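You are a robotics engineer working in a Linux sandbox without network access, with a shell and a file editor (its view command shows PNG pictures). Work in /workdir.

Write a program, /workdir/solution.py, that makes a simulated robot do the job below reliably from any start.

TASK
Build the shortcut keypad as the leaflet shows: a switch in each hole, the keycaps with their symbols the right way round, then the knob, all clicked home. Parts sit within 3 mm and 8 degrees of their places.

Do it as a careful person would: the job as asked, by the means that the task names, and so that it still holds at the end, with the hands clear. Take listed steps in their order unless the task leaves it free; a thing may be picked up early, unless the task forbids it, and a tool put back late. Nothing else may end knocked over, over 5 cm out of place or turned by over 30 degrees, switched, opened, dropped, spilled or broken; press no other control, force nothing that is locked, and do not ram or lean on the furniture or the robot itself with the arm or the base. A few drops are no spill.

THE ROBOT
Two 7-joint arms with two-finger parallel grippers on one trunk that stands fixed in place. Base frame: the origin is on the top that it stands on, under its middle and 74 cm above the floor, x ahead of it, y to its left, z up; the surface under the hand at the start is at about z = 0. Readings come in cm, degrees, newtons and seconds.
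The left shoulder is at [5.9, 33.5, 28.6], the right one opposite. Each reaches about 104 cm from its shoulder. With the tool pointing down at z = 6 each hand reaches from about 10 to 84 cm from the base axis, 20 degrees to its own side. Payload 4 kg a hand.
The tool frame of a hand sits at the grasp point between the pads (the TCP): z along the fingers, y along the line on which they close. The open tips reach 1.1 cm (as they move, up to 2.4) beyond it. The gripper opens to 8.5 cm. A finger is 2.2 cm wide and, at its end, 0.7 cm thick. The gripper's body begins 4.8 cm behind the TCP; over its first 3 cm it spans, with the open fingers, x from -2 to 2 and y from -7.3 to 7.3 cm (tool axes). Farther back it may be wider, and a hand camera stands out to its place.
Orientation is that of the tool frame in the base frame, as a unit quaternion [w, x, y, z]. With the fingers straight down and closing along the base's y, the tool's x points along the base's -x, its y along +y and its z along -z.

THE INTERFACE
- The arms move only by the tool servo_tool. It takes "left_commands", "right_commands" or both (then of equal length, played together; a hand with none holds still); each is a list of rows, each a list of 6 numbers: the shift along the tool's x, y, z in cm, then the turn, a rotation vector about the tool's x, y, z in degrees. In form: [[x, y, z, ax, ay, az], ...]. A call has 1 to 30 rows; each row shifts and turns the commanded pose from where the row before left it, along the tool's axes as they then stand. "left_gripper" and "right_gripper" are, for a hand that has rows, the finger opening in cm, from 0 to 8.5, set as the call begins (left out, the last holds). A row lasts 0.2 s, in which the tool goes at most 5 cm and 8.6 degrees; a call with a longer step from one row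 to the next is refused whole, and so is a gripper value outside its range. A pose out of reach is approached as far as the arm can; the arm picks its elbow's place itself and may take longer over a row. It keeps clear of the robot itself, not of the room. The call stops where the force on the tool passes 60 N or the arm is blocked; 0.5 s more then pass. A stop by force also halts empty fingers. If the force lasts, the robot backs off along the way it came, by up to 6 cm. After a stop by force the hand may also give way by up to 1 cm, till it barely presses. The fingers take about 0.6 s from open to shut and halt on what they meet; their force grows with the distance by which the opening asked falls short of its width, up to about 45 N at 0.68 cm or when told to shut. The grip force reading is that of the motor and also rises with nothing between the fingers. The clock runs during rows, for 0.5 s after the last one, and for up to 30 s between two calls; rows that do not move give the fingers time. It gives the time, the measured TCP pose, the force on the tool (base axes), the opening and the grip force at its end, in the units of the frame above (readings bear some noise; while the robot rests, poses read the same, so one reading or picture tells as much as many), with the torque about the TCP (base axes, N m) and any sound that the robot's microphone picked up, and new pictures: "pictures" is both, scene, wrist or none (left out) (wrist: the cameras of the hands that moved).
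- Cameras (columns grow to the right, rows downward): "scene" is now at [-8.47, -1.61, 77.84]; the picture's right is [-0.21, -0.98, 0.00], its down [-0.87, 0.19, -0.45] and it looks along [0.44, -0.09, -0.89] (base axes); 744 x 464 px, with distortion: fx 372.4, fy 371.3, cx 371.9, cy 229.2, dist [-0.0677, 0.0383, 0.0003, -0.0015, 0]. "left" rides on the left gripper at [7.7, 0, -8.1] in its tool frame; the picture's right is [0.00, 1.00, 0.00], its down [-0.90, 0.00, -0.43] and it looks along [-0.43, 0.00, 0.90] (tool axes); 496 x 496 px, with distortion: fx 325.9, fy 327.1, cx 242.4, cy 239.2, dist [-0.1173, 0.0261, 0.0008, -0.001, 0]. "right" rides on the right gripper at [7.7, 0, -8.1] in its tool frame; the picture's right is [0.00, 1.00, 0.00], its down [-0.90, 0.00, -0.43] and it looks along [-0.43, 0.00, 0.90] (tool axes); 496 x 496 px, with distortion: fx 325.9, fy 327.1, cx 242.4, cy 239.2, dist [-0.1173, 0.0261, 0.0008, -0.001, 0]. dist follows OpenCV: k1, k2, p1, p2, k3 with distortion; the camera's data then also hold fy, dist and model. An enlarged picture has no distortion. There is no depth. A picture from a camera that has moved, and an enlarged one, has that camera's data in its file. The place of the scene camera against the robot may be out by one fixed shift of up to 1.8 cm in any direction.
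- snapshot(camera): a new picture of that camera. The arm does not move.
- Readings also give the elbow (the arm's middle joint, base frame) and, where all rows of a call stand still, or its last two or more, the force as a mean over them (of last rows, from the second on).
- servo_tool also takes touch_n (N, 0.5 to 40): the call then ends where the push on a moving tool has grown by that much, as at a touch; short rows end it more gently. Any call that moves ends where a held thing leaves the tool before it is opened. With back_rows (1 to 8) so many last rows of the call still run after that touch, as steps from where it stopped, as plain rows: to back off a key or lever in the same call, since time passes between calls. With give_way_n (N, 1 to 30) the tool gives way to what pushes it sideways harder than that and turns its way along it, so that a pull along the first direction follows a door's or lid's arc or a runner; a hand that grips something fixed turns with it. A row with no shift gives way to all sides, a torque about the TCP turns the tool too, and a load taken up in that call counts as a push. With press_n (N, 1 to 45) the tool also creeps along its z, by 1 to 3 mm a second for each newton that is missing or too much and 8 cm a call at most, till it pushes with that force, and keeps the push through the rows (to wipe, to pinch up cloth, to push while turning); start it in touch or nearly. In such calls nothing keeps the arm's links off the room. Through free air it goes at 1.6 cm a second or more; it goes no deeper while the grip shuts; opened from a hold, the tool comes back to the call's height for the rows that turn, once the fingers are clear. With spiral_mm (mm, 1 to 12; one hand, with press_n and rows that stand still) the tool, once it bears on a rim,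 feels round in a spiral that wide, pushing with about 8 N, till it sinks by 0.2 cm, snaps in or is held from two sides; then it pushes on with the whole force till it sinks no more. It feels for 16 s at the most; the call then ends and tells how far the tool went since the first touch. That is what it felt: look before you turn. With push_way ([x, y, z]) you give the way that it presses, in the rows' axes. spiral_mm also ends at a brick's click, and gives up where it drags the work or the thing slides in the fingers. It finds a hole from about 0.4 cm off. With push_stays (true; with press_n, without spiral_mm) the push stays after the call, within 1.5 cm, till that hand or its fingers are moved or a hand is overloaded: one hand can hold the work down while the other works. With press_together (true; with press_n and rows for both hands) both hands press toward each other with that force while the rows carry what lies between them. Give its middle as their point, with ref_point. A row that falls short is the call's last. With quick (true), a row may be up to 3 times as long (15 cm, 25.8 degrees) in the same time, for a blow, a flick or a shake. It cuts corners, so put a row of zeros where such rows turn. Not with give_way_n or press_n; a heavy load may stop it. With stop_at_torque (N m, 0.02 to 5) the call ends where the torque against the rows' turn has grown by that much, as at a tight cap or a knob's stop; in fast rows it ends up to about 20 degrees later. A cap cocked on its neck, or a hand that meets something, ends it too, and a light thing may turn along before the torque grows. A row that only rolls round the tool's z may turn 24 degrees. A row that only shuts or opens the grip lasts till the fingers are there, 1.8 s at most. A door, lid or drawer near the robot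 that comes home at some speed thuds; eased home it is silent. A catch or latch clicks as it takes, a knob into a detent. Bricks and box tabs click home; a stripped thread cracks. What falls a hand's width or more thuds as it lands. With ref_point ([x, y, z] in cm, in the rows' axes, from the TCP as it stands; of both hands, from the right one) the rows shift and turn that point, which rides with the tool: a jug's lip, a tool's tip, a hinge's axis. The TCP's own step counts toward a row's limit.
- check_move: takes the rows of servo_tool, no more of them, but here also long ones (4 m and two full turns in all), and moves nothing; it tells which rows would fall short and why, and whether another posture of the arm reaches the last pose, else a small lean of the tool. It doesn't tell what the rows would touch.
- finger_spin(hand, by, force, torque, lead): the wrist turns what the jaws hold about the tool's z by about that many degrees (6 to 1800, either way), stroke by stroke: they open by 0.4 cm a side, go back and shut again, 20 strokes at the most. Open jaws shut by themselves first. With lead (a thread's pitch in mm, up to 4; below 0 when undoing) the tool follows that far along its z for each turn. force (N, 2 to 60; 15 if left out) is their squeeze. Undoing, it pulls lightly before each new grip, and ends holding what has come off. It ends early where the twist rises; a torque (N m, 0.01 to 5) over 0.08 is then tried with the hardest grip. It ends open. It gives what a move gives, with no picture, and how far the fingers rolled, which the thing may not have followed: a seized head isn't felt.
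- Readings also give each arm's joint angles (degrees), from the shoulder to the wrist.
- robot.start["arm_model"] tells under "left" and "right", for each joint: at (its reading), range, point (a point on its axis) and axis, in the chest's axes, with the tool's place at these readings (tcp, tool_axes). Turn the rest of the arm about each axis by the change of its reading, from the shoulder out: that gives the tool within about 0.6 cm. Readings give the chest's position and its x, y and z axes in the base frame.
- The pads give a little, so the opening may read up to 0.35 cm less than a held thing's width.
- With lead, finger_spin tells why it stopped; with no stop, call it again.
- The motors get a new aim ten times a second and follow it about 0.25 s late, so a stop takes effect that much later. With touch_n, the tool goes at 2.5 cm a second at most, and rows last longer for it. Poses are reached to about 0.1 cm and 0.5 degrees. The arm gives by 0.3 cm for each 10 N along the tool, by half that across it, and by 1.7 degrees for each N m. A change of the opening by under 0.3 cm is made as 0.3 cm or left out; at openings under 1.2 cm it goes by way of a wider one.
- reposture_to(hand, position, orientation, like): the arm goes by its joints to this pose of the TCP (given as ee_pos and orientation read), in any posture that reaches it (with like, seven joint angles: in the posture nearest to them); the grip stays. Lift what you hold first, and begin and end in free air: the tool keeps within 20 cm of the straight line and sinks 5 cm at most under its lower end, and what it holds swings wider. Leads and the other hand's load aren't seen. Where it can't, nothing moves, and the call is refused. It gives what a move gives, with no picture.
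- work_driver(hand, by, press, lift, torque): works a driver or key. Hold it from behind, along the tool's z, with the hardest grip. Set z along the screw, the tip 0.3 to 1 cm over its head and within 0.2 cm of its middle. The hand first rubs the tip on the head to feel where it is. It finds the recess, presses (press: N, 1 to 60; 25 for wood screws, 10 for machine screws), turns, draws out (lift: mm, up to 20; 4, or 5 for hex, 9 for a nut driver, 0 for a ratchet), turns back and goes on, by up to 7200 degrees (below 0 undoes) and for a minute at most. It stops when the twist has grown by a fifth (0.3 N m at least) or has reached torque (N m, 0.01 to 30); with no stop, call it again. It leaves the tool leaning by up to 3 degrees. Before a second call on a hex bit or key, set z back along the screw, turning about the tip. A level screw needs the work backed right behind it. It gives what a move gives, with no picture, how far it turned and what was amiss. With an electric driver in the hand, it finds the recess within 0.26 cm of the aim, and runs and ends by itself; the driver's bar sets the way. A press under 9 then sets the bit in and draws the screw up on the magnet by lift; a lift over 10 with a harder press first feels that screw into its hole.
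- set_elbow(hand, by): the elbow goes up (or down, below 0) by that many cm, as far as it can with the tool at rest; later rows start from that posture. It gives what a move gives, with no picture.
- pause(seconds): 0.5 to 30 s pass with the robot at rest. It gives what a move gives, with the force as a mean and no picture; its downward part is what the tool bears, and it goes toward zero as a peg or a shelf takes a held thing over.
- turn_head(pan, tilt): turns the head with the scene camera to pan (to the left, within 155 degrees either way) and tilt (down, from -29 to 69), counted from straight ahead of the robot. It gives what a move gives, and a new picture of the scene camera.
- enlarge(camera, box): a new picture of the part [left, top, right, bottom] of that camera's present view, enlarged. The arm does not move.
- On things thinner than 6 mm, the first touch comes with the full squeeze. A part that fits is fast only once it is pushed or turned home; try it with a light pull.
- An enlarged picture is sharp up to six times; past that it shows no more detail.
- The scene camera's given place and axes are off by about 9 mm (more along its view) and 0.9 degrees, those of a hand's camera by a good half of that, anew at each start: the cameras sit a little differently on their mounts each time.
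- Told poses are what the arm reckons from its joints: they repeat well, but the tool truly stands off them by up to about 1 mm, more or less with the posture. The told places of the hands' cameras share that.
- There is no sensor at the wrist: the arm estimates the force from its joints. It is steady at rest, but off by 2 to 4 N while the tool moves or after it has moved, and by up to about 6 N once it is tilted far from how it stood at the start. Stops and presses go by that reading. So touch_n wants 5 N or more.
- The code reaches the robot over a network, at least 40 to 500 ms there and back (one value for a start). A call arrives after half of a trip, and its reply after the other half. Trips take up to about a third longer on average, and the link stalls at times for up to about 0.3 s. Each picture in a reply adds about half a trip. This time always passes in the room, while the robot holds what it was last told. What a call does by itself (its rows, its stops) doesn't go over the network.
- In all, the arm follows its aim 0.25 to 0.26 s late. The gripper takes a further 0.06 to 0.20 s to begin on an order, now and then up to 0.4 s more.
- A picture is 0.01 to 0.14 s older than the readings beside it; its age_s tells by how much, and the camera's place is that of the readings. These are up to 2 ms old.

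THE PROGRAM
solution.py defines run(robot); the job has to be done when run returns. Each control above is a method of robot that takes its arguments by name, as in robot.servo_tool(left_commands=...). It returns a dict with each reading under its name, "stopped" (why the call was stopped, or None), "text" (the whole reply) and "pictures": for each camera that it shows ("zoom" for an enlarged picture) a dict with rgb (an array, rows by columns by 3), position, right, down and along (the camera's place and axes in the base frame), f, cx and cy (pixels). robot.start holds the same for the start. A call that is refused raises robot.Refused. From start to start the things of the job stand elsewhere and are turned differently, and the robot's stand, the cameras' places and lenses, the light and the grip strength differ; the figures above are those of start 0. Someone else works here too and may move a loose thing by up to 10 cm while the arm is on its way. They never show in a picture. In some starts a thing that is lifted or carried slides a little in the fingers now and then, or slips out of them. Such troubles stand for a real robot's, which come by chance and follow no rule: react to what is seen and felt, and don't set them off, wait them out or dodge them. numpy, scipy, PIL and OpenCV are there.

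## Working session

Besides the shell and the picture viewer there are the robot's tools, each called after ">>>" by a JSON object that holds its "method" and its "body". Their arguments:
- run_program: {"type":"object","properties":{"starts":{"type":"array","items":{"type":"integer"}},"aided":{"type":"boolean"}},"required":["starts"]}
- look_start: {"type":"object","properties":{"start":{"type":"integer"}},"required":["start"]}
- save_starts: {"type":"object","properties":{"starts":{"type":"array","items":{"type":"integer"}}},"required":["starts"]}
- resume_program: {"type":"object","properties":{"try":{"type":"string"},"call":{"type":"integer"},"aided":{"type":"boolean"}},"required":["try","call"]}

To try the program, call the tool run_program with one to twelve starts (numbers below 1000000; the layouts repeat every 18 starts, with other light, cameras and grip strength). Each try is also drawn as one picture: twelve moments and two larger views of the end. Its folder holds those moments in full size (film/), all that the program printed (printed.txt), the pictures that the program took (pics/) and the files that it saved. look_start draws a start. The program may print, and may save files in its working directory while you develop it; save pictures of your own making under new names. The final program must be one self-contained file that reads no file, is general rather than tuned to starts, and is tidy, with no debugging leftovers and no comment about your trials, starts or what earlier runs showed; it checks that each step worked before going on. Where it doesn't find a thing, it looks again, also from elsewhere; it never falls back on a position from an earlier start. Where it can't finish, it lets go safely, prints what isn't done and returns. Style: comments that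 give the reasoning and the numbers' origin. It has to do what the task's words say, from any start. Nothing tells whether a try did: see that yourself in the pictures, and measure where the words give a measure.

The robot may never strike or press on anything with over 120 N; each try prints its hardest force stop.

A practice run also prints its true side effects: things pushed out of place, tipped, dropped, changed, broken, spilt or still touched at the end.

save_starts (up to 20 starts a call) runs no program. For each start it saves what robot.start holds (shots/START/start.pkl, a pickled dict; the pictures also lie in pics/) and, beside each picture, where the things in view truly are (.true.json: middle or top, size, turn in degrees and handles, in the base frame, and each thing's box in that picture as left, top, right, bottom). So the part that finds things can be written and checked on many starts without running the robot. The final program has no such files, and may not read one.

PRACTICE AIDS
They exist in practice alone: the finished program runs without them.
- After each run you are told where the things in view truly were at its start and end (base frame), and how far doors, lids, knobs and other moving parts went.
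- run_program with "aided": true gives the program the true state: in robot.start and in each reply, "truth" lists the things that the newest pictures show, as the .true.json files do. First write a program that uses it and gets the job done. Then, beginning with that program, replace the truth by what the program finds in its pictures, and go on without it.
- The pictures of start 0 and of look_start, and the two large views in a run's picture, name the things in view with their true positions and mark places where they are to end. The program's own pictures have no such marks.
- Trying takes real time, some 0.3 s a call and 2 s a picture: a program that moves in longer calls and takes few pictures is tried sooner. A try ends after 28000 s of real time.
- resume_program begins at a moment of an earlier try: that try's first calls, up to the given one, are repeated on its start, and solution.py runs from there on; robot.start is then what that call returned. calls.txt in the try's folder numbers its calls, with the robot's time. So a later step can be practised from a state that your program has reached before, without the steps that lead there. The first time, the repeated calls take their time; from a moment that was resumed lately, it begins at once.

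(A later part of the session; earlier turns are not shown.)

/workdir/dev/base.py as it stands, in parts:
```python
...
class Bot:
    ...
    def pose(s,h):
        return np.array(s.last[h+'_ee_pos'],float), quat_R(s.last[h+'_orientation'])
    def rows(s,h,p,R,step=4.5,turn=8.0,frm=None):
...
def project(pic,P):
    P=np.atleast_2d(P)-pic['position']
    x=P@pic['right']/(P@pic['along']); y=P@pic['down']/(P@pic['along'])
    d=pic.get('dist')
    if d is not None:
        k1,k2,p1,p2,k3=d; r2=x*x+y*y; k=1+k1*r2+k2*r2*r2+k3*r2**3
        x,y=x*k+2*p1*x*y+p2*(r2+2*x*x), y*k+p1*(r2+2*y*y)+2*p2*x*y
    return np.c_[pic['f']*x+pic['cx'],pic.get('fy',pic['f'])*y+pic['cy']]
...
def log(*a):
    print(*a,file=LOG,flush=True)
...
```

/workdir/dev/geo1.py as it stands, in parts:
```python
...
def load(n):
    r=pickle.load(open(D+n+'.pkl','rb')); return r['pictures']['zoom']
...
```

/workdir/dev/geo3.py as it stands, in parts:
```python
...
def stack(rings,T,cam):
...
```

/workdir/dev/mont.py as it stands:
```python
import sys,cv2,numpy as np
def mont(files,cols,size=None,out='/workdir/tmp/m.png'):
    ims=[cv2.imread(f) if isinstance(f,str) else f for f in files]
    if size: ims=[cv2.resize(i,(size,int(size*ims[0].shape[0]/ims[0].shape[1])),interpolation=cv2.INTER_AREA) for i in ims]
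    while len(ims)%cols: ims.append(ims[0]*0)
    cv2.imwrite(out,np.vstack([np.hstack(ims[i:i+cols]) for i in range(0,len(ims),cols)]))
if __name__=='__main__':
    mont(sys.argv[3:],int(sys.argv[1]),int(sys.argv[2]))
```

View /workdir/tmp/m.png

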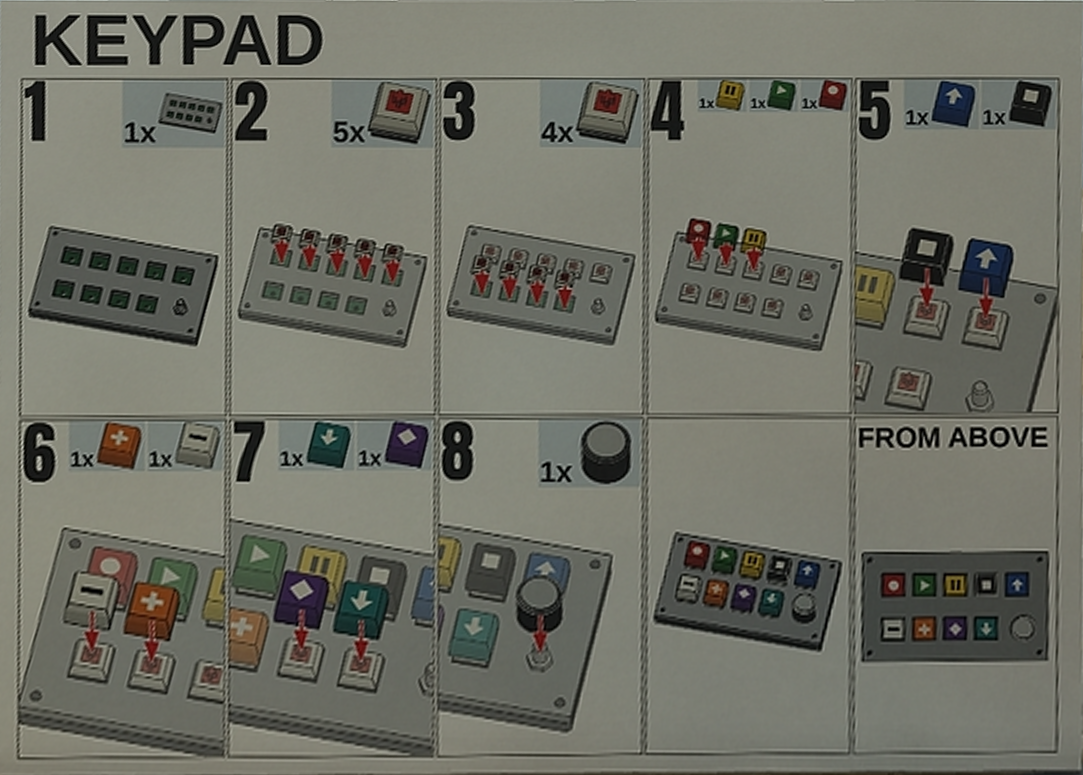

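```bash
mkdir -p /workdir/src; cd /workdir/src; cat > 10_head.py <<'EOF'
"""Builds the shortcut keypad: nine switches, then nine keycaps, then the knob.

All things are known by their shape, so one small ray caster serves to recognise them, to
fit their edges to a picture and to keep the hands clear of them. The scene camera finds
things roughly; each hand's camera is calibrated on the keypad, and then measures every part
before it is gripped, and the held part and the keypad together before the two are joined.

Lengths are in cm, angles in degrees, forces in N. A pose is a 4 x 4 matrix, in the base frame
unless its name says otherwise.
"""
import itertools
from dataclasses import dataclass

import cv2
import numpy as np
from scipy.optimize import least_squares, linear_sum_assignment, minimize
from scipy.spatial.transform import Rotation


# ------------------------------------------------------------------------------------ poses

def frame(position=(0, 0, 0), yaw=0.0, pitch=0.0, roll=0.0):
    """A pose that is turned about z by yaw, then about its own x by roll and y by pitch."""
    cz, cx, cy = np.cos(np.radians([yaw, roll, pitch]))
    sz, sx, sy = np.sin(np.radians([yaw, roll, pitch]))
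    pose = np.eye(4)
    pose[:3, :3] = [[cz * cy - sz * sx * sy, -sz * cx, cz * sy + sz * sx * cy],
                    [sz * cy + cz * sx * sy, cz * cx, sz * sy - cz * sx * cy],
                    [-cx * sy, sx, cx * cy]]
    pose[:3, 3] = position
    return pose


def angles_of(pose):
    """The yaw, pitch and roll that frame() takes."""
    return np.degrees([np.arctan2(-pose[0, 1], pose[1, 1]), np.arctan2(-pose[2, 0], pose[2, 2]),
                       np.arcsin(np.clip(pose[2, 1], -1, 1))])


def yaw_of(pose):
    return angles_of(pose)[0]


def nudge(change):
    """The pose for six numbers: x, y, z, yaw, pitch, roll."""
    return frame(change[:3], *change[3:6])


def shifted(pose, shift):
    return frame(shift) @ pose


def raised(pose, by):
    return shifted(pose, (0, 0, by))


def inverse(pose):
    back = np.eye(4)
    back[:3, :3] = pose[:3, :3].T
    back[:3, 3] = -pose[:3, :3].T @ pose[:3, 3]
    return back


def apply(pose, points):
    return np.asarray(points, float) @ pose[:3, :3].T + pose[:3, 3]


def unit(vectors):
    return vectors / (np.linalg.norm(vectors, axis=-1, keepdims=True) + 1e-12)


def wrap(angle, period=360.0):
    return (angle + period / 2) % period - period / 2


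def apart(one, other):
    """The distance of two poses, as seen from above."""
    return float(np.linalg.norm(one[:2, 3] - other[:2, 3]))


def turn_between(one, other):
    """The rotation vector, in the axes of one, that turns it into the other."""
    return Rotation.from_matrix(one[:3, :3].T @ other[:3, :3]).as_rotvec(degrees=True)


def tilt_of(pose):
    return float(np.degrees(np.arccos(np.clip(pose[2, 2], -1, 1))))


EOF
cat > 20_shapes.py <<'EOF'
# ----------------------------------------------------------------------------------- shapes

class Solid:
    """A convex solid of one colour, lofted through rings: (anticlockwise outline, height)."""

    def __init__(self, colour, *rings):
        self.colour = np.array(colour, float) * np.ones(3)
        loops = np.array([np.c_[outline, np.full(len(outline), z)] for outline, z in rings])
        onward = np.roll(loops, -1, axis=1)
        sides = unit(np.cross(onward[:-1] - loops[:-1], loops[1:] - loops[:-1])).reshape(-1, 3)
        self.normals = np.vstack([[0, 0, -1], [0, 0, 1], sides])
        self.corners = loops.reshape(-1, 3)
        self.offsets = (self.corners @ self.normals.T).max(axis=0)
        around = np.stack([loops, onward], axis=2)
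        upward = np.stack([loops[:-1], loops[1:]], axis=2)
        printed = rings[-1][1] - rings[0][1] < 0.02
        self.edges = around[-1] if printed else np.vstack([*around, *upward])

    def distance(self, points):
        """A lower bound of the distance of each point; below zero inside."""
        return (points @ self.normals.T - self.offsets).max(axis=-1)


def rectangle(x0, x1, y0, y1):
    (x0, x1), (y0, y1) = sorted((x0, x1)), sorted((y0, y1))
    return np.array([[x0, y0], [x1, y0], [x1, y1], [x0, y1]], float)


def oblong(half_x, half_y):
    return rectangle(-half_x, half_x, -half_y, half_y)


def square(half):
    return oblong(half, half)


def disc(radius, sides=24):
    angle = np.arange(sides) * 2 * np.pi / sides
    return radius * np.c_[np.cos(angle), np.sin(angle)]


def prism(colour, outline, bottom, top):
    return Solid(colour, (outline, bottom), (outline, top))


def printed_on(colour, outline, height):
    return prism(colour, np.array(outline, float), height, height + 0.003)


def edge_points(shape, spacing, ends=False):
    """Points along all edges of a shape (a list of solids), and the edge's direction at each."""
    points, directions = [], []
    for start, end in np.vstack([solid.edges for solid in shape]):
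        count = int(np.linalg.norm(end - start) / spacing + 0.5)
        at = np.linspace(0, 1, count + 2) if ends else (np.arange(count) + 0.5) / max(count, 1)
        points.append(start + at[:, None] * (end - start))
        directions.append(np.tile(unit(end - start), (len(at), 1)))
    return np.vstack(points), np.vstack(directions)


def cast(bodies, eye, targets):
    """What the rays from the eye through the targets meet first among bodies: (shape, pose).

    Gives for each ray the index of the body (-1 for none), its colour and normal there, and
    the distance as a share of that to the target.
    """
    rays = targets - eye
    nearness = np.zeros(len(rays))
    which = np.full(len(rays), -1)
    colour, normal = np.zeros((2, len(rays), 3))
    for index, (shape, pose) in enumerate(bodies):
        origin = apply(inverse(pose), eye)
        local = (rays @ pose[:3, :3]).T
        for solid in shape:
            room = solid.offsets - solid.normals @ origin
            facing = np.flatnonzero(room < 0)
            if len(facing) in (0, len(room)):
                continue
            # One over the distance at which each ray crosses each face's plane.
            crossing = (solid.normals / (room[:, None] + 1e-12)) @ local
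            entry = crossing[facing].min(axis=0)
            hit = np.flatnonzero(entry > np.maximum(crossing[room >= 0].max(axis=0), nearness))
            face = facing[crossing[facing][:, hit].argmin(axis=0)]
            nearness[hit], which[hit], colour[hit] = entry[hit], index, solid.colour
            normal[hit] = solid.normals[face] @ pose[:3, :3].T
    return which, colour, normal, 1 / np.maximum(nearness, 1e-6)


# ------------------------------------------------------------------------------- the things
# Sizes were measured in enlarged pictures from several sides, to about 0.01 cm. Colours are
# relative to the white of the symbols. Each part stands on z = 0 of its own frame.

WHITE, BLACK, STEM_RED = 0.97, 0.2, (0.78, 0.26, 0.25)
PLATE_GREY = np.array([0.73, 0.76, 0.78])


@dataclass(eq=False)
class Kind:
    """A kind of part."""
    name: str
    shape: list
    symmetry: int       # in so many turns about its axis it looks the same
    width: float        # between the pads
    height: float
    grip: float         # height of the fingertips, so that the pads lie on its straight sides
    grip_range: tuple   # heights of the fingertips with which it can still be pushed home
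    meets: float        # height of its foot over the plate where it meets its hole or post
    seat: float         # and where it is home
    rests: tuple        # other tilts at which it can lie on a flat top


def keycap(name, colour, symmetry, *symbol, ink=WHITE):
    """The symbol is drawn as it stands on the finished keypad, seen from above."""
    shape = [Solid(colour, (square(0.9), 0), (square(0.9), 0.4), (square(0.75), 1.245))]
    shape += [printed_on(ink, outline, 1.245) for outline in symbol]
    shape += [printed_on(0.6 * np.array(colour), square(0.25), -0.003)]
    return Kind(name + " keycap", shape, symmetry, width=1.8, height=1.25, grip=0.14,
                grip_range=(-0.4, 0.36), meets=1.03, seat=0.66, rests=(100, 180))


ARROW = (np.array([[-0.47, -0.025], [0.47, -0.025], [0, 0.49]]),
         rectangle(-0.15, 0.15, -0.46, -0.02))
CAPS = [
    keycap("red", (0.73, 0.21, 0.20), 4, disc(0.4)),
    keycap("green", (0.26, 0.53, 0.30), 1, [[-0.305, -0.43], [0.44, 0], [-0.305, 0.43]]),
    keycap("yellow", (0.95, 0.82, 0.20), 2, rectangle(-0.34, -0.1, -0.39, 0.39),
           rectangle(0.1, 0.34, -0.39, 0.39), ink=BLACK),
    keycap("black", (BLACK,) * 3, 4, square(0.35)),
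    keycap("blue", (0.21, 0.37, 0.68), 1, *ARROW),
    keycap("white", (WHITE,) * 3, 2, oblong(0.43, 0.122), ink=BLACK),
    keycap("orange", (0.91, 0.49, 0.20), 4, oblong(0.435, 0.125), oblong(0.125, 0.435)),
    keycap("purple", (0.41, 0.29, 0.59), 4, disc(0.49, 4)),
    keycap("teal", (0.21, 0.54, 0.56), 1, *[-outline for outline in ARROW]),
]
# A switch is gripped just above its flange, which then takes the push of the fingertips.
SWITCH = Kind("switch", [
    Solid(0.24, (square(0.63), 0), (square(0.7), 0.08), (square(0.7), 0.5)),
    prism(0.24, square(0.78), 0.5, 0.59),
    Solid(WHITE, (square(0.724), 0.59), (square(0.724), 0.88), (square(0.594), 1.163)),
    printed_on(STEM_RED, square(0.354), 1.163),
    prism(STEM_RED, oblong(0.204, 0.069), 1.163, 1.534),
    prism(STEM_RED, oblong(0.069, 0.204), 1.163, 1.534),
], 4, width=1.45, height=1.53, grip=0.67, grip_range=(0.2, 0.86), meets=0.0, seat=-0.5,
    rests=(79, 99, 137, 180))
KNOB = Kind("knob", [
    Solid(BLACK, (disc(1.0), 0), (disc(1.0), 1.6), (disc(0.9), 1.7)),
    printed_on((0.77, 0.81, 0.83), disc(0.8), 1.7),
    printed_on(0.1, disc(0.31, 12), -0.003),
], 24, width=2.0, height=1.7, grip=0.45, grip_range=(-0.1, 1.1), meets=1.3, seat=0.3,
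    rests=(90, 180))
KINDS = [SWITCH, *CAPS, KNOB]

# The keypad's frame lies in the middle of its plate, x to the right and y up as in the
# leaflet's view "from above", which has the row of five on top and the knob below right.
PLATE_HEIGHT = 1.6
PLATE_HALF = (7.2, 4.2)
HOLES = [(2.4 * column, 1.7) for column in range(-2, 3)]
HOLES += [(2.4 * column, -1.7) for column in range(-2, 2)]
SHAFT = (5.3, -1.7)
SCREWS = square(1) * (6.6, 3.6)
PLATE = [prism(0.3, oblong(*PLATE_HALF), -PLATE_HEIGHT, -0.003),
         printed_on(PLATE_GREY, oblong(*PLATE_HALF), -0.003),
         *[printed_on(0.28, disc(0.215, 12) + screw, 0) for screw in SCREWS]]
PLATE_FITTINGS = [*[printed_on((0.18, 0.31, 0.25), square(0.75) + hole, 0) for hole in HOLES],
                  prism(0.7, disc(0.55, 6) + SHAFT, 0, 0.3),
                  prism(0.7, disc(0.3, 12) + SHAFT, 0.3, 1.3)]
# The leaflet's steps in their order: the switches of the row of five and of the row of four,
# the keycaps in reading order, the knob.
STEPS = [(SWITCH, hole) for hole in HOLES] + list(zip(CAPS, HOLES)) + [(KNOB, SHAFT)]

# The leaflet leans back on its stand. Its frame lies in the middle of its lower edge, x along
# that edge and y up the sheet.
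SHEET_WIDTH, SHEET_HEIGHT, SHEET_LEAN = 43.5, 31.0, 31.0


def leaflet_print():
    """The leaflet's light and dark in cells of 0.25 cm: title, numbers and ten drawings."""
    marks = [(1.4, 12.9, 0.6, 2.6, 0.55)]
    spans = [(9.3, 13.5)] * 4 + [(10, 16.4)] + [(21.5, 29)] * 3 + [(21.7, 26.2)] * 2
    greys = [0.45, 0.75, 0.75, 0.75, 0.72, 0.72, 0.7, 0.7, 0.5, 0.5]
    for panel, (span, grey) in enumerate(zip(spans, greys)):
        left, top = 0.8 + 8.35 * (panel % 5), 3.2 + 13.6 * (panel // 5)
        marks.append((left + 0.4, left + 7.9, *span, grey))
        if panel < 8:
            marks.append((left, left + 1.4, top, top + 2.4, 0.4))
            marks.append((left + 5, left + 8.1, top, top + 2.4, 0.7))
    sheet = np.ones((int(4 * SHEET_HEIGHT), int(4 * SHEET_WIDTH)), np.float32)
    for *box, grey in marks:
        left, right, top, bottom = (int(4 * value) for value in box)
        sheet[top:bottom, left:right] = grey
    return sheet


def fingertip(gap):
    """How far the tips reach beyond the TCP at an opening; found by touching the bench."""
    return float(np.interp(gap, (0, 2.0, 2.6, 3.5, 6.0, 8.5), (2.34, 2.34, 2.32, 2.24, 1.85, 1.1)))


def finger_shape(gap):
    """Pads, finger joints and links in the tool frame, as the hand's camera shows them."""
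    tip, shape = fingertip(gap), []
    for side in (-1, 1):
        def ring(half_x, inner, outer, z):
            return rectangle(-half_x, half_x, side * inner, side * outer), z
        pad = gap / 2 + 0.02
        shape += [prism(BLACK, ring(1.12, pad, pad + 0.75, 0)[0], tip - 3.9, tip),
                  Solid(BLACK, ring(0.8, pad + 0.1, pad + 2.3, tip - 3.9),
                        ring(0.8, pad + 0.1, pad + 1.4, tip - 1.2)),
                  Solid(BLACK, ring(2.0, 0.3, 7.3, -8.0), ring(2.0, pad * 0.5, pad + 4.6, -4.0),
                        ring(2.0, pad, pad + 2.9, tip - 3.6))]
    return shape


# The gripper's body, the wrist and the camera, in the tool frame. The wrist is 9.2 cm thick.
WRIST_SHAPE = [prism(WHITE, disc(4.7, 12), -36, -8), prism(BLACK, oblong(3.0, 4.3), -8, -4.8),
               prism(WHITE, rectangle(0, 9.7, -4.6, 4.6), -18, -7.2)]


EOF
cat > 30_vision.py <<'EOF'
# ----------------------------------------------------------------------------------- vision

@dataclass(eq=False)
class Lens:
    """What is learnt about one camera: its true pose in its told frame, and its colour cast."""
    mount: np.ndarray
    tint: np.ndarray


class View:
    """A picture with its camera. blockers are the bodies that are known to be in the way."""

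    def __init__(self, picture, lens, blockers=()):
        self.image = np.asarray(picture["rgb"], np.float32) / lens.tint.astype(np.float32)
        self.size = np.array(self.image.shape[1::-1])
        self.focal = np.array([picture["f"], picture.get("fy", picture["f"])], float)
        self.centre = np.array([picture["cx"], picture["cy"]], float)
        self.distortion = picture.get("dist")
        self.told = frame(picture["position"])
        axes = np.column_stack([picture[axis] for axis in ("right", "down", "along")])
        self.told[:3, :3] = Rotation.from_matrix(axes).as_matrix()
        self.pose = self.told @ lens.mount
        self.eye = self.pose[:3, 3]
        self.blockers = list(blockers)
        self.blurred = {}

    def project(self, points, camera=None):
        local = apply(inverse(self.pose if camera is None else camera), points)
        # The lens model holds only near the field of view, so what lies far outside is clipped.
        slope = np.clip(local[..., :2] / np.maximum(local[..., 2:], 1e-3), -1.5, 1.5)
        if self.distortion is not None:
            k1, k2, p1, p2, k3 = self.distortion
            x, y = slope[..., 0], slope[..., 1]
            r2 = x * x + y * y
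            radial = 1 + r2 * (k1 + r2 * (k2 + r2 * k3))
            slope = np.stack([x * radial + 2 * p1 * x * y + p2 * (r2 + 2 * x * x),
                              y * radial + 2 * p2 * x * y + p1 * (r2 + 2 * y * y)], axis=-1)
        return slope * self.focal + self.centre

    def inside(self, pixels, border=0.0):
        return ((pixels >= border) & (pixels <= self.size - 1 - border)).all(axis=-1)

    def pixel_size(self, point):
        return float(np.linalg.norm(point - self.eye) / self.focal[0])

    def at_pixels(self, pixels, blur=0.5, smooth=cv2.INTER_LINEAR):
        """Colours at a two-dimensional array of pixel places."""
        blur = max(0.5, round(2 * blur) / 2)
        if blur not in self.blurred:
            self.blurred[blur] = cv2.GaussianBlur(self.image, (0, 0), blur)
        return cv2.remap(self.blurred[blur], pixels.astype(np.float32), None, smooth,
                         borderMode=cv2.BORDER_REPLICATE)

    def at_grid(self, grid):
        """Colours at a regular grid of points, and which of them are in the picture."""
        pixels = self.project(grid)
        step = np.linalg.norm(grid[0, 1] - grid[0, 0]) / self.pixel_size(grid.mean(axis=(0, 1)))
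        return self.at_pixels(pixels, 0.35 * step), self.inside(pixels)


def plane_grid(pose, half_x, half_y, step):
    """Points on the x-y plane of a pose; columns run along x and rows along y."""
    x, y = np.meshgrid(*[np.arange(-round(half / step), round(half / step) + 1) * step
                         for half in (half_x, half_y)])
    return apply(pose, np.dstack([x, y, np.zeros_like(x)]))


def facing(eye, point):
    """A pose at the point whose x-y plane faces the eye."""
    pose = frame(point)
    pose[:3, 2] = unit(point - eye)
    pose[:3, 0] = unit(np.cross(pose[:3, 2], (0.01, 0.02, 1)))
    pose[:3, 1] = np.cross(pose[:3, 2], pose[:3, 0])
    return pose


def render(bodies, eye, grid):
    """The bodies' colours along the rays through a grid, and which body each ray meets."""
    which, colour, normal, _ = cast(bodies, eye, grid.reshape(-1, 3))
    lit = colour * (0.58 + 0.42 * np.maximum(normal[:, 2:], 0))   # the light comes from above
    return lit.reshape(grid.shape).astype(np.float32), which.reshape(grid.shape[:2])


def likeness(view, shape, pose):
    """The correlation of the picture with the shape drawn at that pose, 1 at best."""
    corners = apply(pose, np.vstack([solid.corners for solid in shape]))
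    middle = (corners.min(axis=0) + corners.max(axis=0)) / 2
    radius = np.linalg.norm(corners - middle, axis=1).max()
    grid = plane_grid(facing(view.eye, middle), radius, radius, radius / 45)
    drawn, which = render([(shape, pose), *view.blockers], view.eye, grid)
    seen, visible = view.at_grid(grid)
    use = cv2.erode(((which == 0) & visible).astype(np.uint8), np.ones((3, 3))) > 0
    if use.sum() < 200:
        return 0.0
    return float(np.corrcoef(cv2.GaussianBlur(drawn, (0, 0), 0.6)[use].ravel(),
                             seen[use].ravel())[0, 1])


def match_edges(view, shape, pose, reach):
    """Pairs points on the shape's visible edges with the edges of the picture.

    Gives the points (in the shape's frame), the pixels where their edges were found within
    reach pixels, the directions across the edges, and weights that are 0 where none was found.
    """
    pixel = view.pixel_size(pose[:3, 3])
    points, directions = edge_points(shape, 3 * pixel)
    world, along = apply(pose, points), directions @ pose[:3, :3].T
    sideways = unit(np.cross(world - view.eye, along)) * pixel
    # Rays to both sides tell whether the point shows as one clean step between two faces.
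    probes = np.concatenate([world + k * sideways for k in (-2.4, -0.6, 0.6, 2.4)])
    which, colour, normal, depth = (
        values.reshape(4, len(points), *values.shape[1:])
        for values in cast([(shape, pose), *view.blockers], view.eye, probes))

    def alike(i, j):
        return ((which[i] == which[j]) & (np.abs(colour[i] - colour[j]).sum(axis=1) < 0.05)
                & (np.linalg.norm(normal[i] - normal[j], axis=1) < 0.6))

    near = np.abs(depth[1:3] - 1) * view.focal[0] < 6
    pixels = view.project(world)
    use = (alike(0, 1) & alike(2, 3) & ~alike(1, 2) & (which <= 0).all(axis=0)
           & (near & (which[1:3] == 0)).any(axis=0) & view.inside(pixels, reach + 3))
    points, pixels = points[use], pixels[use]
    if not len(points):
        return points, pixels, pixels, np.zeros(0)
    tangent = unit(view.project(world[use] + 0.01 * along[use]) - pixels)
    across = tangent[:, ::-1] * (-1, 1)
    offsets = np.arange(-reach - 1, reach + 1.01, 0.25)
    line = pixels[:, None] + offsets[:, None] * across[:, None]
    profile = sum(view.at_pixels(line + k * tangent[:, None], 0.5, cv2.INTER_CUBIC)
                  for k in (-1, 0, 1)) / 3
    slope = np.linalg.norm(profile[:, 4:] - profile[:, :-4], axis=2)
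    before, here, after = slope[:, :-2], slope[:, 1:-1], slope[:, 2:]
    offsets = offsets[3:-3]
    peaks = np.where((here >= before) & (here > after), here, 0)
    best = (np.arange(len(points)), (peaks / (1 + (offsets / reach) ** 2)).argmax(axis=1))
    bend = np.minimum(before[best] - 2 * here[best] + after[best], -1e-6)
    offset = offsets[best[1]] + 0.25 * np.clip((before[best] - after[best]) / (2 * bend), -1, 1)
    weight = np.clip((peaks[best] - 3) / 12, 0, 1)     # the grain makes slopes of about 3 levels
    return points, pixels + offset[:, None] * across, across, weight


def fit_edges(view, shape, pose, spread, reaches=(4, 2.5, 1.5)):
    """Moves a shape till its edges lie on those of the picture.

    spread is the doubt about the given pose: x, y, z, yaw, pitch, roll in its own frame. Gives
    the new pose and the share of its edges that the picture confirms.
    """
    spread = np.maximum(spread, 1e-4)
    change, support = np.zeros(6), 0.0
    for reach in reaches:
        points, found, across, weight = match_edges(view, shape, pose @ nudge(change), reach)
        if weight.sum() < 8:
            return pose, 0.0

        def misses(trial):
            return ((view.project(apply(pose @ nudge(trial), points)) - found) * across).sum(axis=1)

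        for _ in range(4):
            miss = misses(change)
            slopes = np.array([(misses(change + 1e-3 * axis) - miss) / 1e-3 for axis in np.eye(6)])
            trusted = slopes * weight / (1 + (4 * miss / reach) ** 2)
            change = change - np.linalg.solve(trusted @ slopes.T + np.diag(spread ** -2),
                                              trusted @ miss + change / spread ** 2)
        support = float(np.mean((weight > 0.15) & (np.abs(misses(change)) < 0.8)))
    return pose @ nudge(change), support


def local_peaks(values, window, least):
    """The (row, column) of the values that are the greatest in their window, greatest first."""
    tops = (values >= cv2.dilate(values, np.ones((window, window), np.uint8))) & (values > least)
    kept = []
    for peak in np.argwhere(tops)[np.argsort(-values[tops])]:
        if all(np.abs(peak - other).max() > window // 2 for other in kept):
            kept.append(peak)
    return [tuple(peak) for peak in kept]


# -------------------------------------------------------------------------- finding things

def keypad_shape(fitted):
    """The keypad with the parts of the given steps on it."""
    shape = PLATE + PLATE_FITTINGS
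    for kind, place in fitted:
        shape = shape + [solid.moved((*place, kind.seat)) for solid in kind.shape]
    return shape


def fit_keypad(view, pose, fitted, spread, reaches=(5, 3, 1.5)):
    """Fits the plate's outline and screws, which stay in sight whatever is on the keypad."""
    with_parts = copy.copy(view)
    with_parts.blockers = view.blockers + [(keypad_shape(fitted)[len(PLATE):], pose)]
    return fit_edges(with_parts, PLATE, pose, spread, reaches)


def find_keypad(view, around, half, fitted, spread=(1, 1, 0, 5, 0, 0)):
    """The keypad's pose within half cm of a point at the plate's height, or None."""
    step = 0.2
    grid = plane_grid(frame(around), half + 9, half + 9, step)
    top, visible = view.at_grid(grid)
    visible &= render(view.blockers, view.eye, grid)[1] < 0
    visible = cv2.erode(visible.astype(np.uint8), np.ones((5, 5)))
    top = np.log(top + 20)
    slope_x, slope_y = (cv2.Sobel(top, -1, *order) / 8 for order in ((1, 0), (0, 1)))
    best, best_yaw = np.zeros((2, *visible.shape), np.float32)
    for yaw in range(0, 180, 3):
        # Looks for a rectangle of edges with the blank rim of the plate inside it.
        score, turn = 0, frame(yaw=yaw)[:2, :2]
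        for axis in (0, 1):
            edge = np.linalg.norm(slope_x * turn[0, axis] + slope_y * turn[1, axis], axis=2)
            edge = np.minimum(edge / 0.08, 1).astype(np.float32) * visible
            stencil = np.zeros((91, 91), np.float32)
            run = np.arange(0.3 - PLATE_HALF[1 - axis], PLATE_HALF[1 - axis] - 0.2, step)
            for side, (inset, vote) in itertools.product((-1, 1), ((0, 1), (0.7, -0.7))):
                line = (np.outer(run, turn[:, 1 - axis])
                        + side * (PLATE_HALF[axis] - inset) * turn[:, axis])
                column, row = np.round(line / step + 45).astype(int).T
                np.add.at(stencil, (row, column), vote / len(run) / 4)
            score = score + cv2.filter2D(edge, -1, stencil, borderType=cv2.BORDER_CONSTANT)
        best_yaw[score > best] = yaw
        best = np.maximum(best, score)
    shape, found = keypad_shape(fitted), []
    for peak in local_peaks(best, 7, 0.15)[:6]:
        for flip in (0, 180):
            pose = frame(grid[peak], best_yaw[peak] + flip)
            pose, support = fit_keypad(view, pose, fitted, spread, (7, 4, 2.5, 1.5))
            found.append((likeness(view, shape, pose) * (support > 0.5), pose))
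    score, pose = max(found, key=lambda entry: entry[0], default=(0, None))
    note("find_keypad", [round(s, 2) for s, _ in found], pose)  #dbg
    return pose if score > 0.6 else None


def tint_of(view, keypad):
    """The picture's colour cast, from the grey rim of the plate."""
    rim = [[(x, y, 0) for x in np.arange(-5.5, 5.6, 0.5) for y in (-3.9, 3.3, 3.9)]]
    tint = np.median(view.at_pixels(view.project(apply(keypad, rim)))[0], axis=0) / PLATE_GREY
    return tint / tint.mean()


def sheet_pose(x, y, yaw, lean=SHEET_LEAN):
    return frame((x, y, 0.2), yaw, roll=90 - lean)


def find_leaflet(view, keypad):
    """The leaflet's pose, or None. It is sought within 55 cm of the keypad, and facing it."""
    sheet = leaflet_print()
    bright = view.image.min(axis=2)

    def matcher(cell, blur):
        rows, columns = np.mgrid[3:sheet.shape[0] - 2:cell, 3:sheet.shape[1] - 2:cell]
        points = np.c_[(columns.ravel() + 0.5) / 4 - SHEET_WIDTH / 2,
                       SHEET_HEIGHT - (rows.ravel() + 0.5) / 4, np.zeros(rows.size)]
        wanted = cv2.GaussianBlur(sheet, (0, 0), 4 * blur)[rows, columns].ravel()
        wanted = unit(wanted - wanted.mean())
        soft = cv2.GaussianBlur(bright, (0, 0), blur / view.pixel_size(keypad[:3, 3]))

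        def correlation(pose, shifts):
            pixels = view.project(apply(pose, points) + shifts[:, None]).astype(np.float32)
            seen = cv2.remap(soft, pixels, None, cv2.INTER_LINEAR)
            return unit(seen - seen.mean(axis=1, keepdims=True)) @ wanted
        return points, correlation

    rough, tries = matcher(8, 0.8)[1], []
    in_front = plane_grid(frame((0, 30, 0)), 35, 25, 1.5).reshape(-1, 3)
    for yaw in range(0, 360, 5):
        shifts = apply(frame((*keypad[:2, 3], 0), yaw), in_front)
        scores = rough(sheet_pose(0, 0, yaw), shifts)
        tries.append((scores.max(), (*shifts[scores.argmax(), :2], yaw, SHEET_LEAN)))
    fine, results = matcher(3, 0.3)[1], []
    for _, start in sorted(tries, reverse=True)[:8]:
        simplex = np.vstack([start, start + np.diag([1.0, 1.0, 3.0, 3.0])])
        results.append(minimize(lambda place: -fine(sheet_pose(*place), np.zeros((1, 3)))[0], start,
                                method="Nelder-Mead",
                                options=dict(initial_simplex=simplex, xatol=0.05, fatol=1e-3)))
    best = min(results, key=lambda result: result.fun)
    note("leaflet", best.x.round(1), [round(-float(r.fun), 2) for r in results])  #dbg
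    return sheet_pose(*best.x) if -best.fun > 0.55 else None


@dataclass(eq=False)
class Part:
    """A loose part as last seen. Its kind is None for a thing that is only in the way."""
    kind: Kind
    pose: np.ndarray
    score: float

    @property
    def middle(self):
        return apply(self.pose, (0, 0, self.kind.height / 2 if self.kind else 0.8))


def resting(kind, tilt, floor):
    """The pose of a part that lies on a top at that tilt, with its middle over the origin."""
    pose = frame(pitch=tilt) @ frame((0, 0, -kind.height / 2))
    lowest = min(apply(pose, solid.corners)[:, 2].min() for solid in kind.shape)
    return raised(pose, floor - lowest)


def recognise(view, point, ground, floor, kinds, tipped):
    """The parts that best explain the blot at a point, one of each kind that its colours allow.

    Each is drawn at every turn and slid over the picture. Its score is the share of the blot's
    difference from the bare ground, a function of a grid, that the drawing accounts for.
    """
    step = float(np.clip(view.pixel_size(point), 0.07, 0.1))
    plane = facing(view.eye, point)
    patch, inner = plane_grid(plane, 2.3, 2.3, step), plane_grid(plane, 1.5, 1.5, step)
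    seen = view.at_grid(patch)[0]
    odd = ((seen - ground(patch)) ** 2).sum(axis=2)
    gain = odd - (seen ** 2).sum(axis=2)
    round_blot = (np.linalg.norm(inner - point, axis=2) < 1.5).astype(np.float32)
    blot = cv2.matchTemplate(odd, round_blot, cv2.TM_CCORR).max()
    hues = unit(seen[np.linalg.norm(patch - point, axis=2) < 1.5])
    margin, parts = (len(patch) - len(inner)) // 2, []
    for kind in kinds:
        if np.mean(hues @ unit(kind.shape[0].colour) > 0.985) < 0.06:
            continue
        best = Part(kind, None, 0.0)
        for tilt in (0, *kind.rests) if tipped else (0,):
            lying = resting(kind, tilt, floor)
            height = apply(lying, (0, 0, kind.height / 2))[2]
            for yaw in range(0, 360 // kind.symmetry if tilt in (0, 180) else 360, 15):
                pose = frame(point - (0, 0, height), yaw) @ lying
                drawn, which = render([(kind.shape, pose)], view.eye, inner)
                mask = (which == 0).astype(np.float32)
                drawn = cv2.GaussianBlur(drawn, (0, 0), 0.7) * (
                    mask / (cv2.GaussianBlur(mask, (0, 0), 0.7) + 1e-6))[..., None]
                # The exposure is unknown, so the drawing is scaled to fit at each place.
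                score = (cv2.matchTemplate(gain, mask, cv2.TM_CCORR) + cv2.matchTemplate(
                    seen, drawn, cv2.TM_CCORR) ** 2 / (drawn ** 2).sum()) / blot
                row, column = np.unravel_index(score.argmax(), score.shape)
                if score[row, column] > best.score:
                    ray = apply(plane, ((column - margin) * step, (row - margin) * step, 0)) - view.eye
                    middle = view.eye + ray * (height - view.eye[2]) / ray[2]
                    best = Part(kind, frame((*middle[:2], 0), yaw) @ lying, float(score[row, column]))
        if best.pose is not None:
            parts.append(best)
    return parts


def find_parts(view, around, half, floor, kinds=KINDS, tipped=False):
    """The small things that lie on a top within half cm of a point, and are fully in sight."""
    step, level = 0.1, floor + 0.8
    grid = plane_grid(frame((*around[:2], level)), half + 3, half + 3, step)
    top, visible = view.at_grid(grid)
    # A median over 5 cm wipes out the parts, but keeps the mat's edges.
    bare = cv2.medianBlur(np.clip(top, 0, 255).astype(np.uint8), 51).astype(np.float32)
    odd = np.linalg.norm(top - bare, axis=2) / (bare.mean(axis=2) + 20)
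    heat = cv2.GaussianBlur(np.minimum(odd, 0.7) * visible, (0, 0), 0.55 / step)

    def ground(points):
        rays = points - view.eye
        flat = view.eye[:2] + rays[..., :2] * (level - view.eye[2]) / rays[..., 2:]
        return cv2.remap(bare, ((flat - grid[0, 0, :2]) / step).astype(np.float32), None,
                         cv2.INTER_LINEAR, borderMode=cv2.BORDER_REPLICATE)

    parts = []
    for peak in local_peaks(heat, 19, 0.2):
        point = grid[peak]
        outline = apply(facing(view.eye, point), np.c_[disc(1.4, 8), np.zeros(8)])
        which, _, _, depth = cast(view.blockers, view.eye, np.vstack([point, outline]))
        hidden = (which >= 0) & (depth < 1 + 1.0 / np.linalg.norm(point - view.eye))
        if (np.abs(point - around)[:2].max() > half or hidden[0] or hidden.sum() > 3
                or not view.inside(view.project(outline)).all()):
            continue
        options = recognise(view, point, ground, floor, kinds, tipped)
        part = max(options, key=lambda option: option.score, default=None)
        note("   blot", point.round(1), round(float(heat[peak]), 2), [(o.kind.name[:6], round(o.score, 2)) for o in sorted(options, key=lambda o: -o.score)[:3]], level=2)  #dbg
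        if part is None or part.score < 0.55:
            part = Part(None, frame((*point[:2], floor)), 0.0)
        parts.append(part)
    return parts


EOF
python3 - <<'EOF'
s=open('/workdir/src/20_shapes.py').read()
s=s.replace('''    def distance(self, points):''','''    def moved(self, shift):
        other = copy.copy(self)
        other.corners, other.edges = self.corners + shift, self.edges + shift
        other.offsets = self.offsets + self.normals @ shift
        return other

    def distance(self, points):''')
open('/workdir/src/20_shapes.py','w').write(s)
s=open('/workdir/src/10_head.py').read().replace("import itertools","import copy\nimport itertools")
open('/workdir/src/10_head.py','w').write(s)
EOF
cd /workdir; cat > dev/lib.py <<'EOF'
import glob,pickle,json,time,sys,os
LEVEL=1
def note(*a,level=1):
    if level<=LEVEL: print(*[(x[:3,3].round(2),angles_of(x).round(1)) if getattr(x,'shape',None)==(4,4) else x for x in a])
for f in sorted(glob.glob('/workdir/src/[1-8]*.py')): exec(compile(open(f).read(),f,'exec'))
sys.path.insert(0,'/workdir/dev')
from mont import mont
def lens(c=None):
    m=np.eye(4)
    if c is not None: m[:3,3]=c[:3]; m[:3,:3]=Rotation.from_rotvec(c[3:6],degrees=True).as_matrix()
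    return Lens(m,np.ones(3))
def loadpic(path):
    p=json.load(open(path+'.json')); p['rgb']=cv2.imread(path+'.png')[:,:,::-1]; return p
def tool_of(r,h):
    q=r[h+'_orientation']; T=frame(r[h+'_ee_pos']); T[:3,:3]=Rotation.from_quat([*q[1:],q[0]]).as_matrix(); return T
def overlay(view,bodies,scale=1,im=None,col=(255,0,255)):
    if im is None: im=cv2.resize(np.clip(view.image,0,255).astype(np.uint8)[:,:,::-1],None,fx=scale,fy=scale,interpolation=cv2.INTER_CUBIC)
    for shape,pose in bodies:
        P=apply(pose,edge_points(shape,max(2*view.pixel_size(pose[:3,3]),.03))[0]); w,_,_,d=cast([(shape,pose)],view.eye,P)
        for u in view.project(P[d>0.998]): cv2.circle(im,tuple(np.round(((u+.5)*scale-.5)*16).astype(int)),6,col,-1,cv2.LINE_AA,4)
    return im
def truth(st):
    T={}
    for c in ['scene','left','right']:
        for t in json.load(open(f'/workdir/shots/{st%18}/pics/000_{c}.true.json'))['things']: T[(t['name'],tuple(t['centre']))]=t
    return list(T.values())
EOF
cat > dev/t1.py <<'EOF'
exec(open('dev/lib.py').read())
ims=[]
for st in range(18):
    pic=pickle.load(open(f'shots/{st}/start.pkl','rb'))['pictures']['scene']
    L=lens(); v=View(pic,L); t=time.time()
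    k=find_keypad(v,(42,0,1.6),40,[]); t1=time.time()
    tr=[x for x in truth(st) if x['name']=='shortcut keypad'][0]
    print(st,tr['centre'],tr['yaw'],tint_of(v,k).round(2),round(t1-t,1))
    s=find_leaflet(v,k); print(round(time.time()-t1,1))
    im=overlay(v,[(PLATE,k)]+([([printed_on(1,rectangle(-SHEET_WIDTH/2,SHEET_WIDTH/2,0,SHEET_HEIGHT),0)],s)] if s is not None else []))
    ims.append(im[:330,:560])
mont(ims,4,400)
EOF
python3 dev/t1.py | paste - - - - | sed 's/array//g'
```

```text
find_keypad [0.0, 0.0, 0.44, 0.44, -0.0, -0.0, -0.12, -0.12, 0.0, 0.0, 0.0, 0.0] (([21.18,  1.49,  1.6 ]), ([93.6, -0. , -0. ]))			Traceback (most recent call last):
  File "/workdir/dev/t1.py", line 8, in <module>
    print(st,tr['centre'],tr['yaw'],tint_of(v,k).round(2),round(t1-t,1))
                                    ~~~~~~~^^^^^
  File "/workdir/src/30_vision.py", line 236, in tint_of
    tint = np.median(view.at_pixels(view.project(apply(keypad, rim)))[0], axis=0) / PLATE_GREY
                                                 ~~~~~^^^^^^^^^^^^^
  File "/workdir/src/10_head.py", line 66, in apply
    return np.asarray(points, float) @ pose[:3, :3].T + pose[:3, 3]
                                       ~~~~^^^^^^^^
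TypeError: 'NoneType' object is not subscriptable
```

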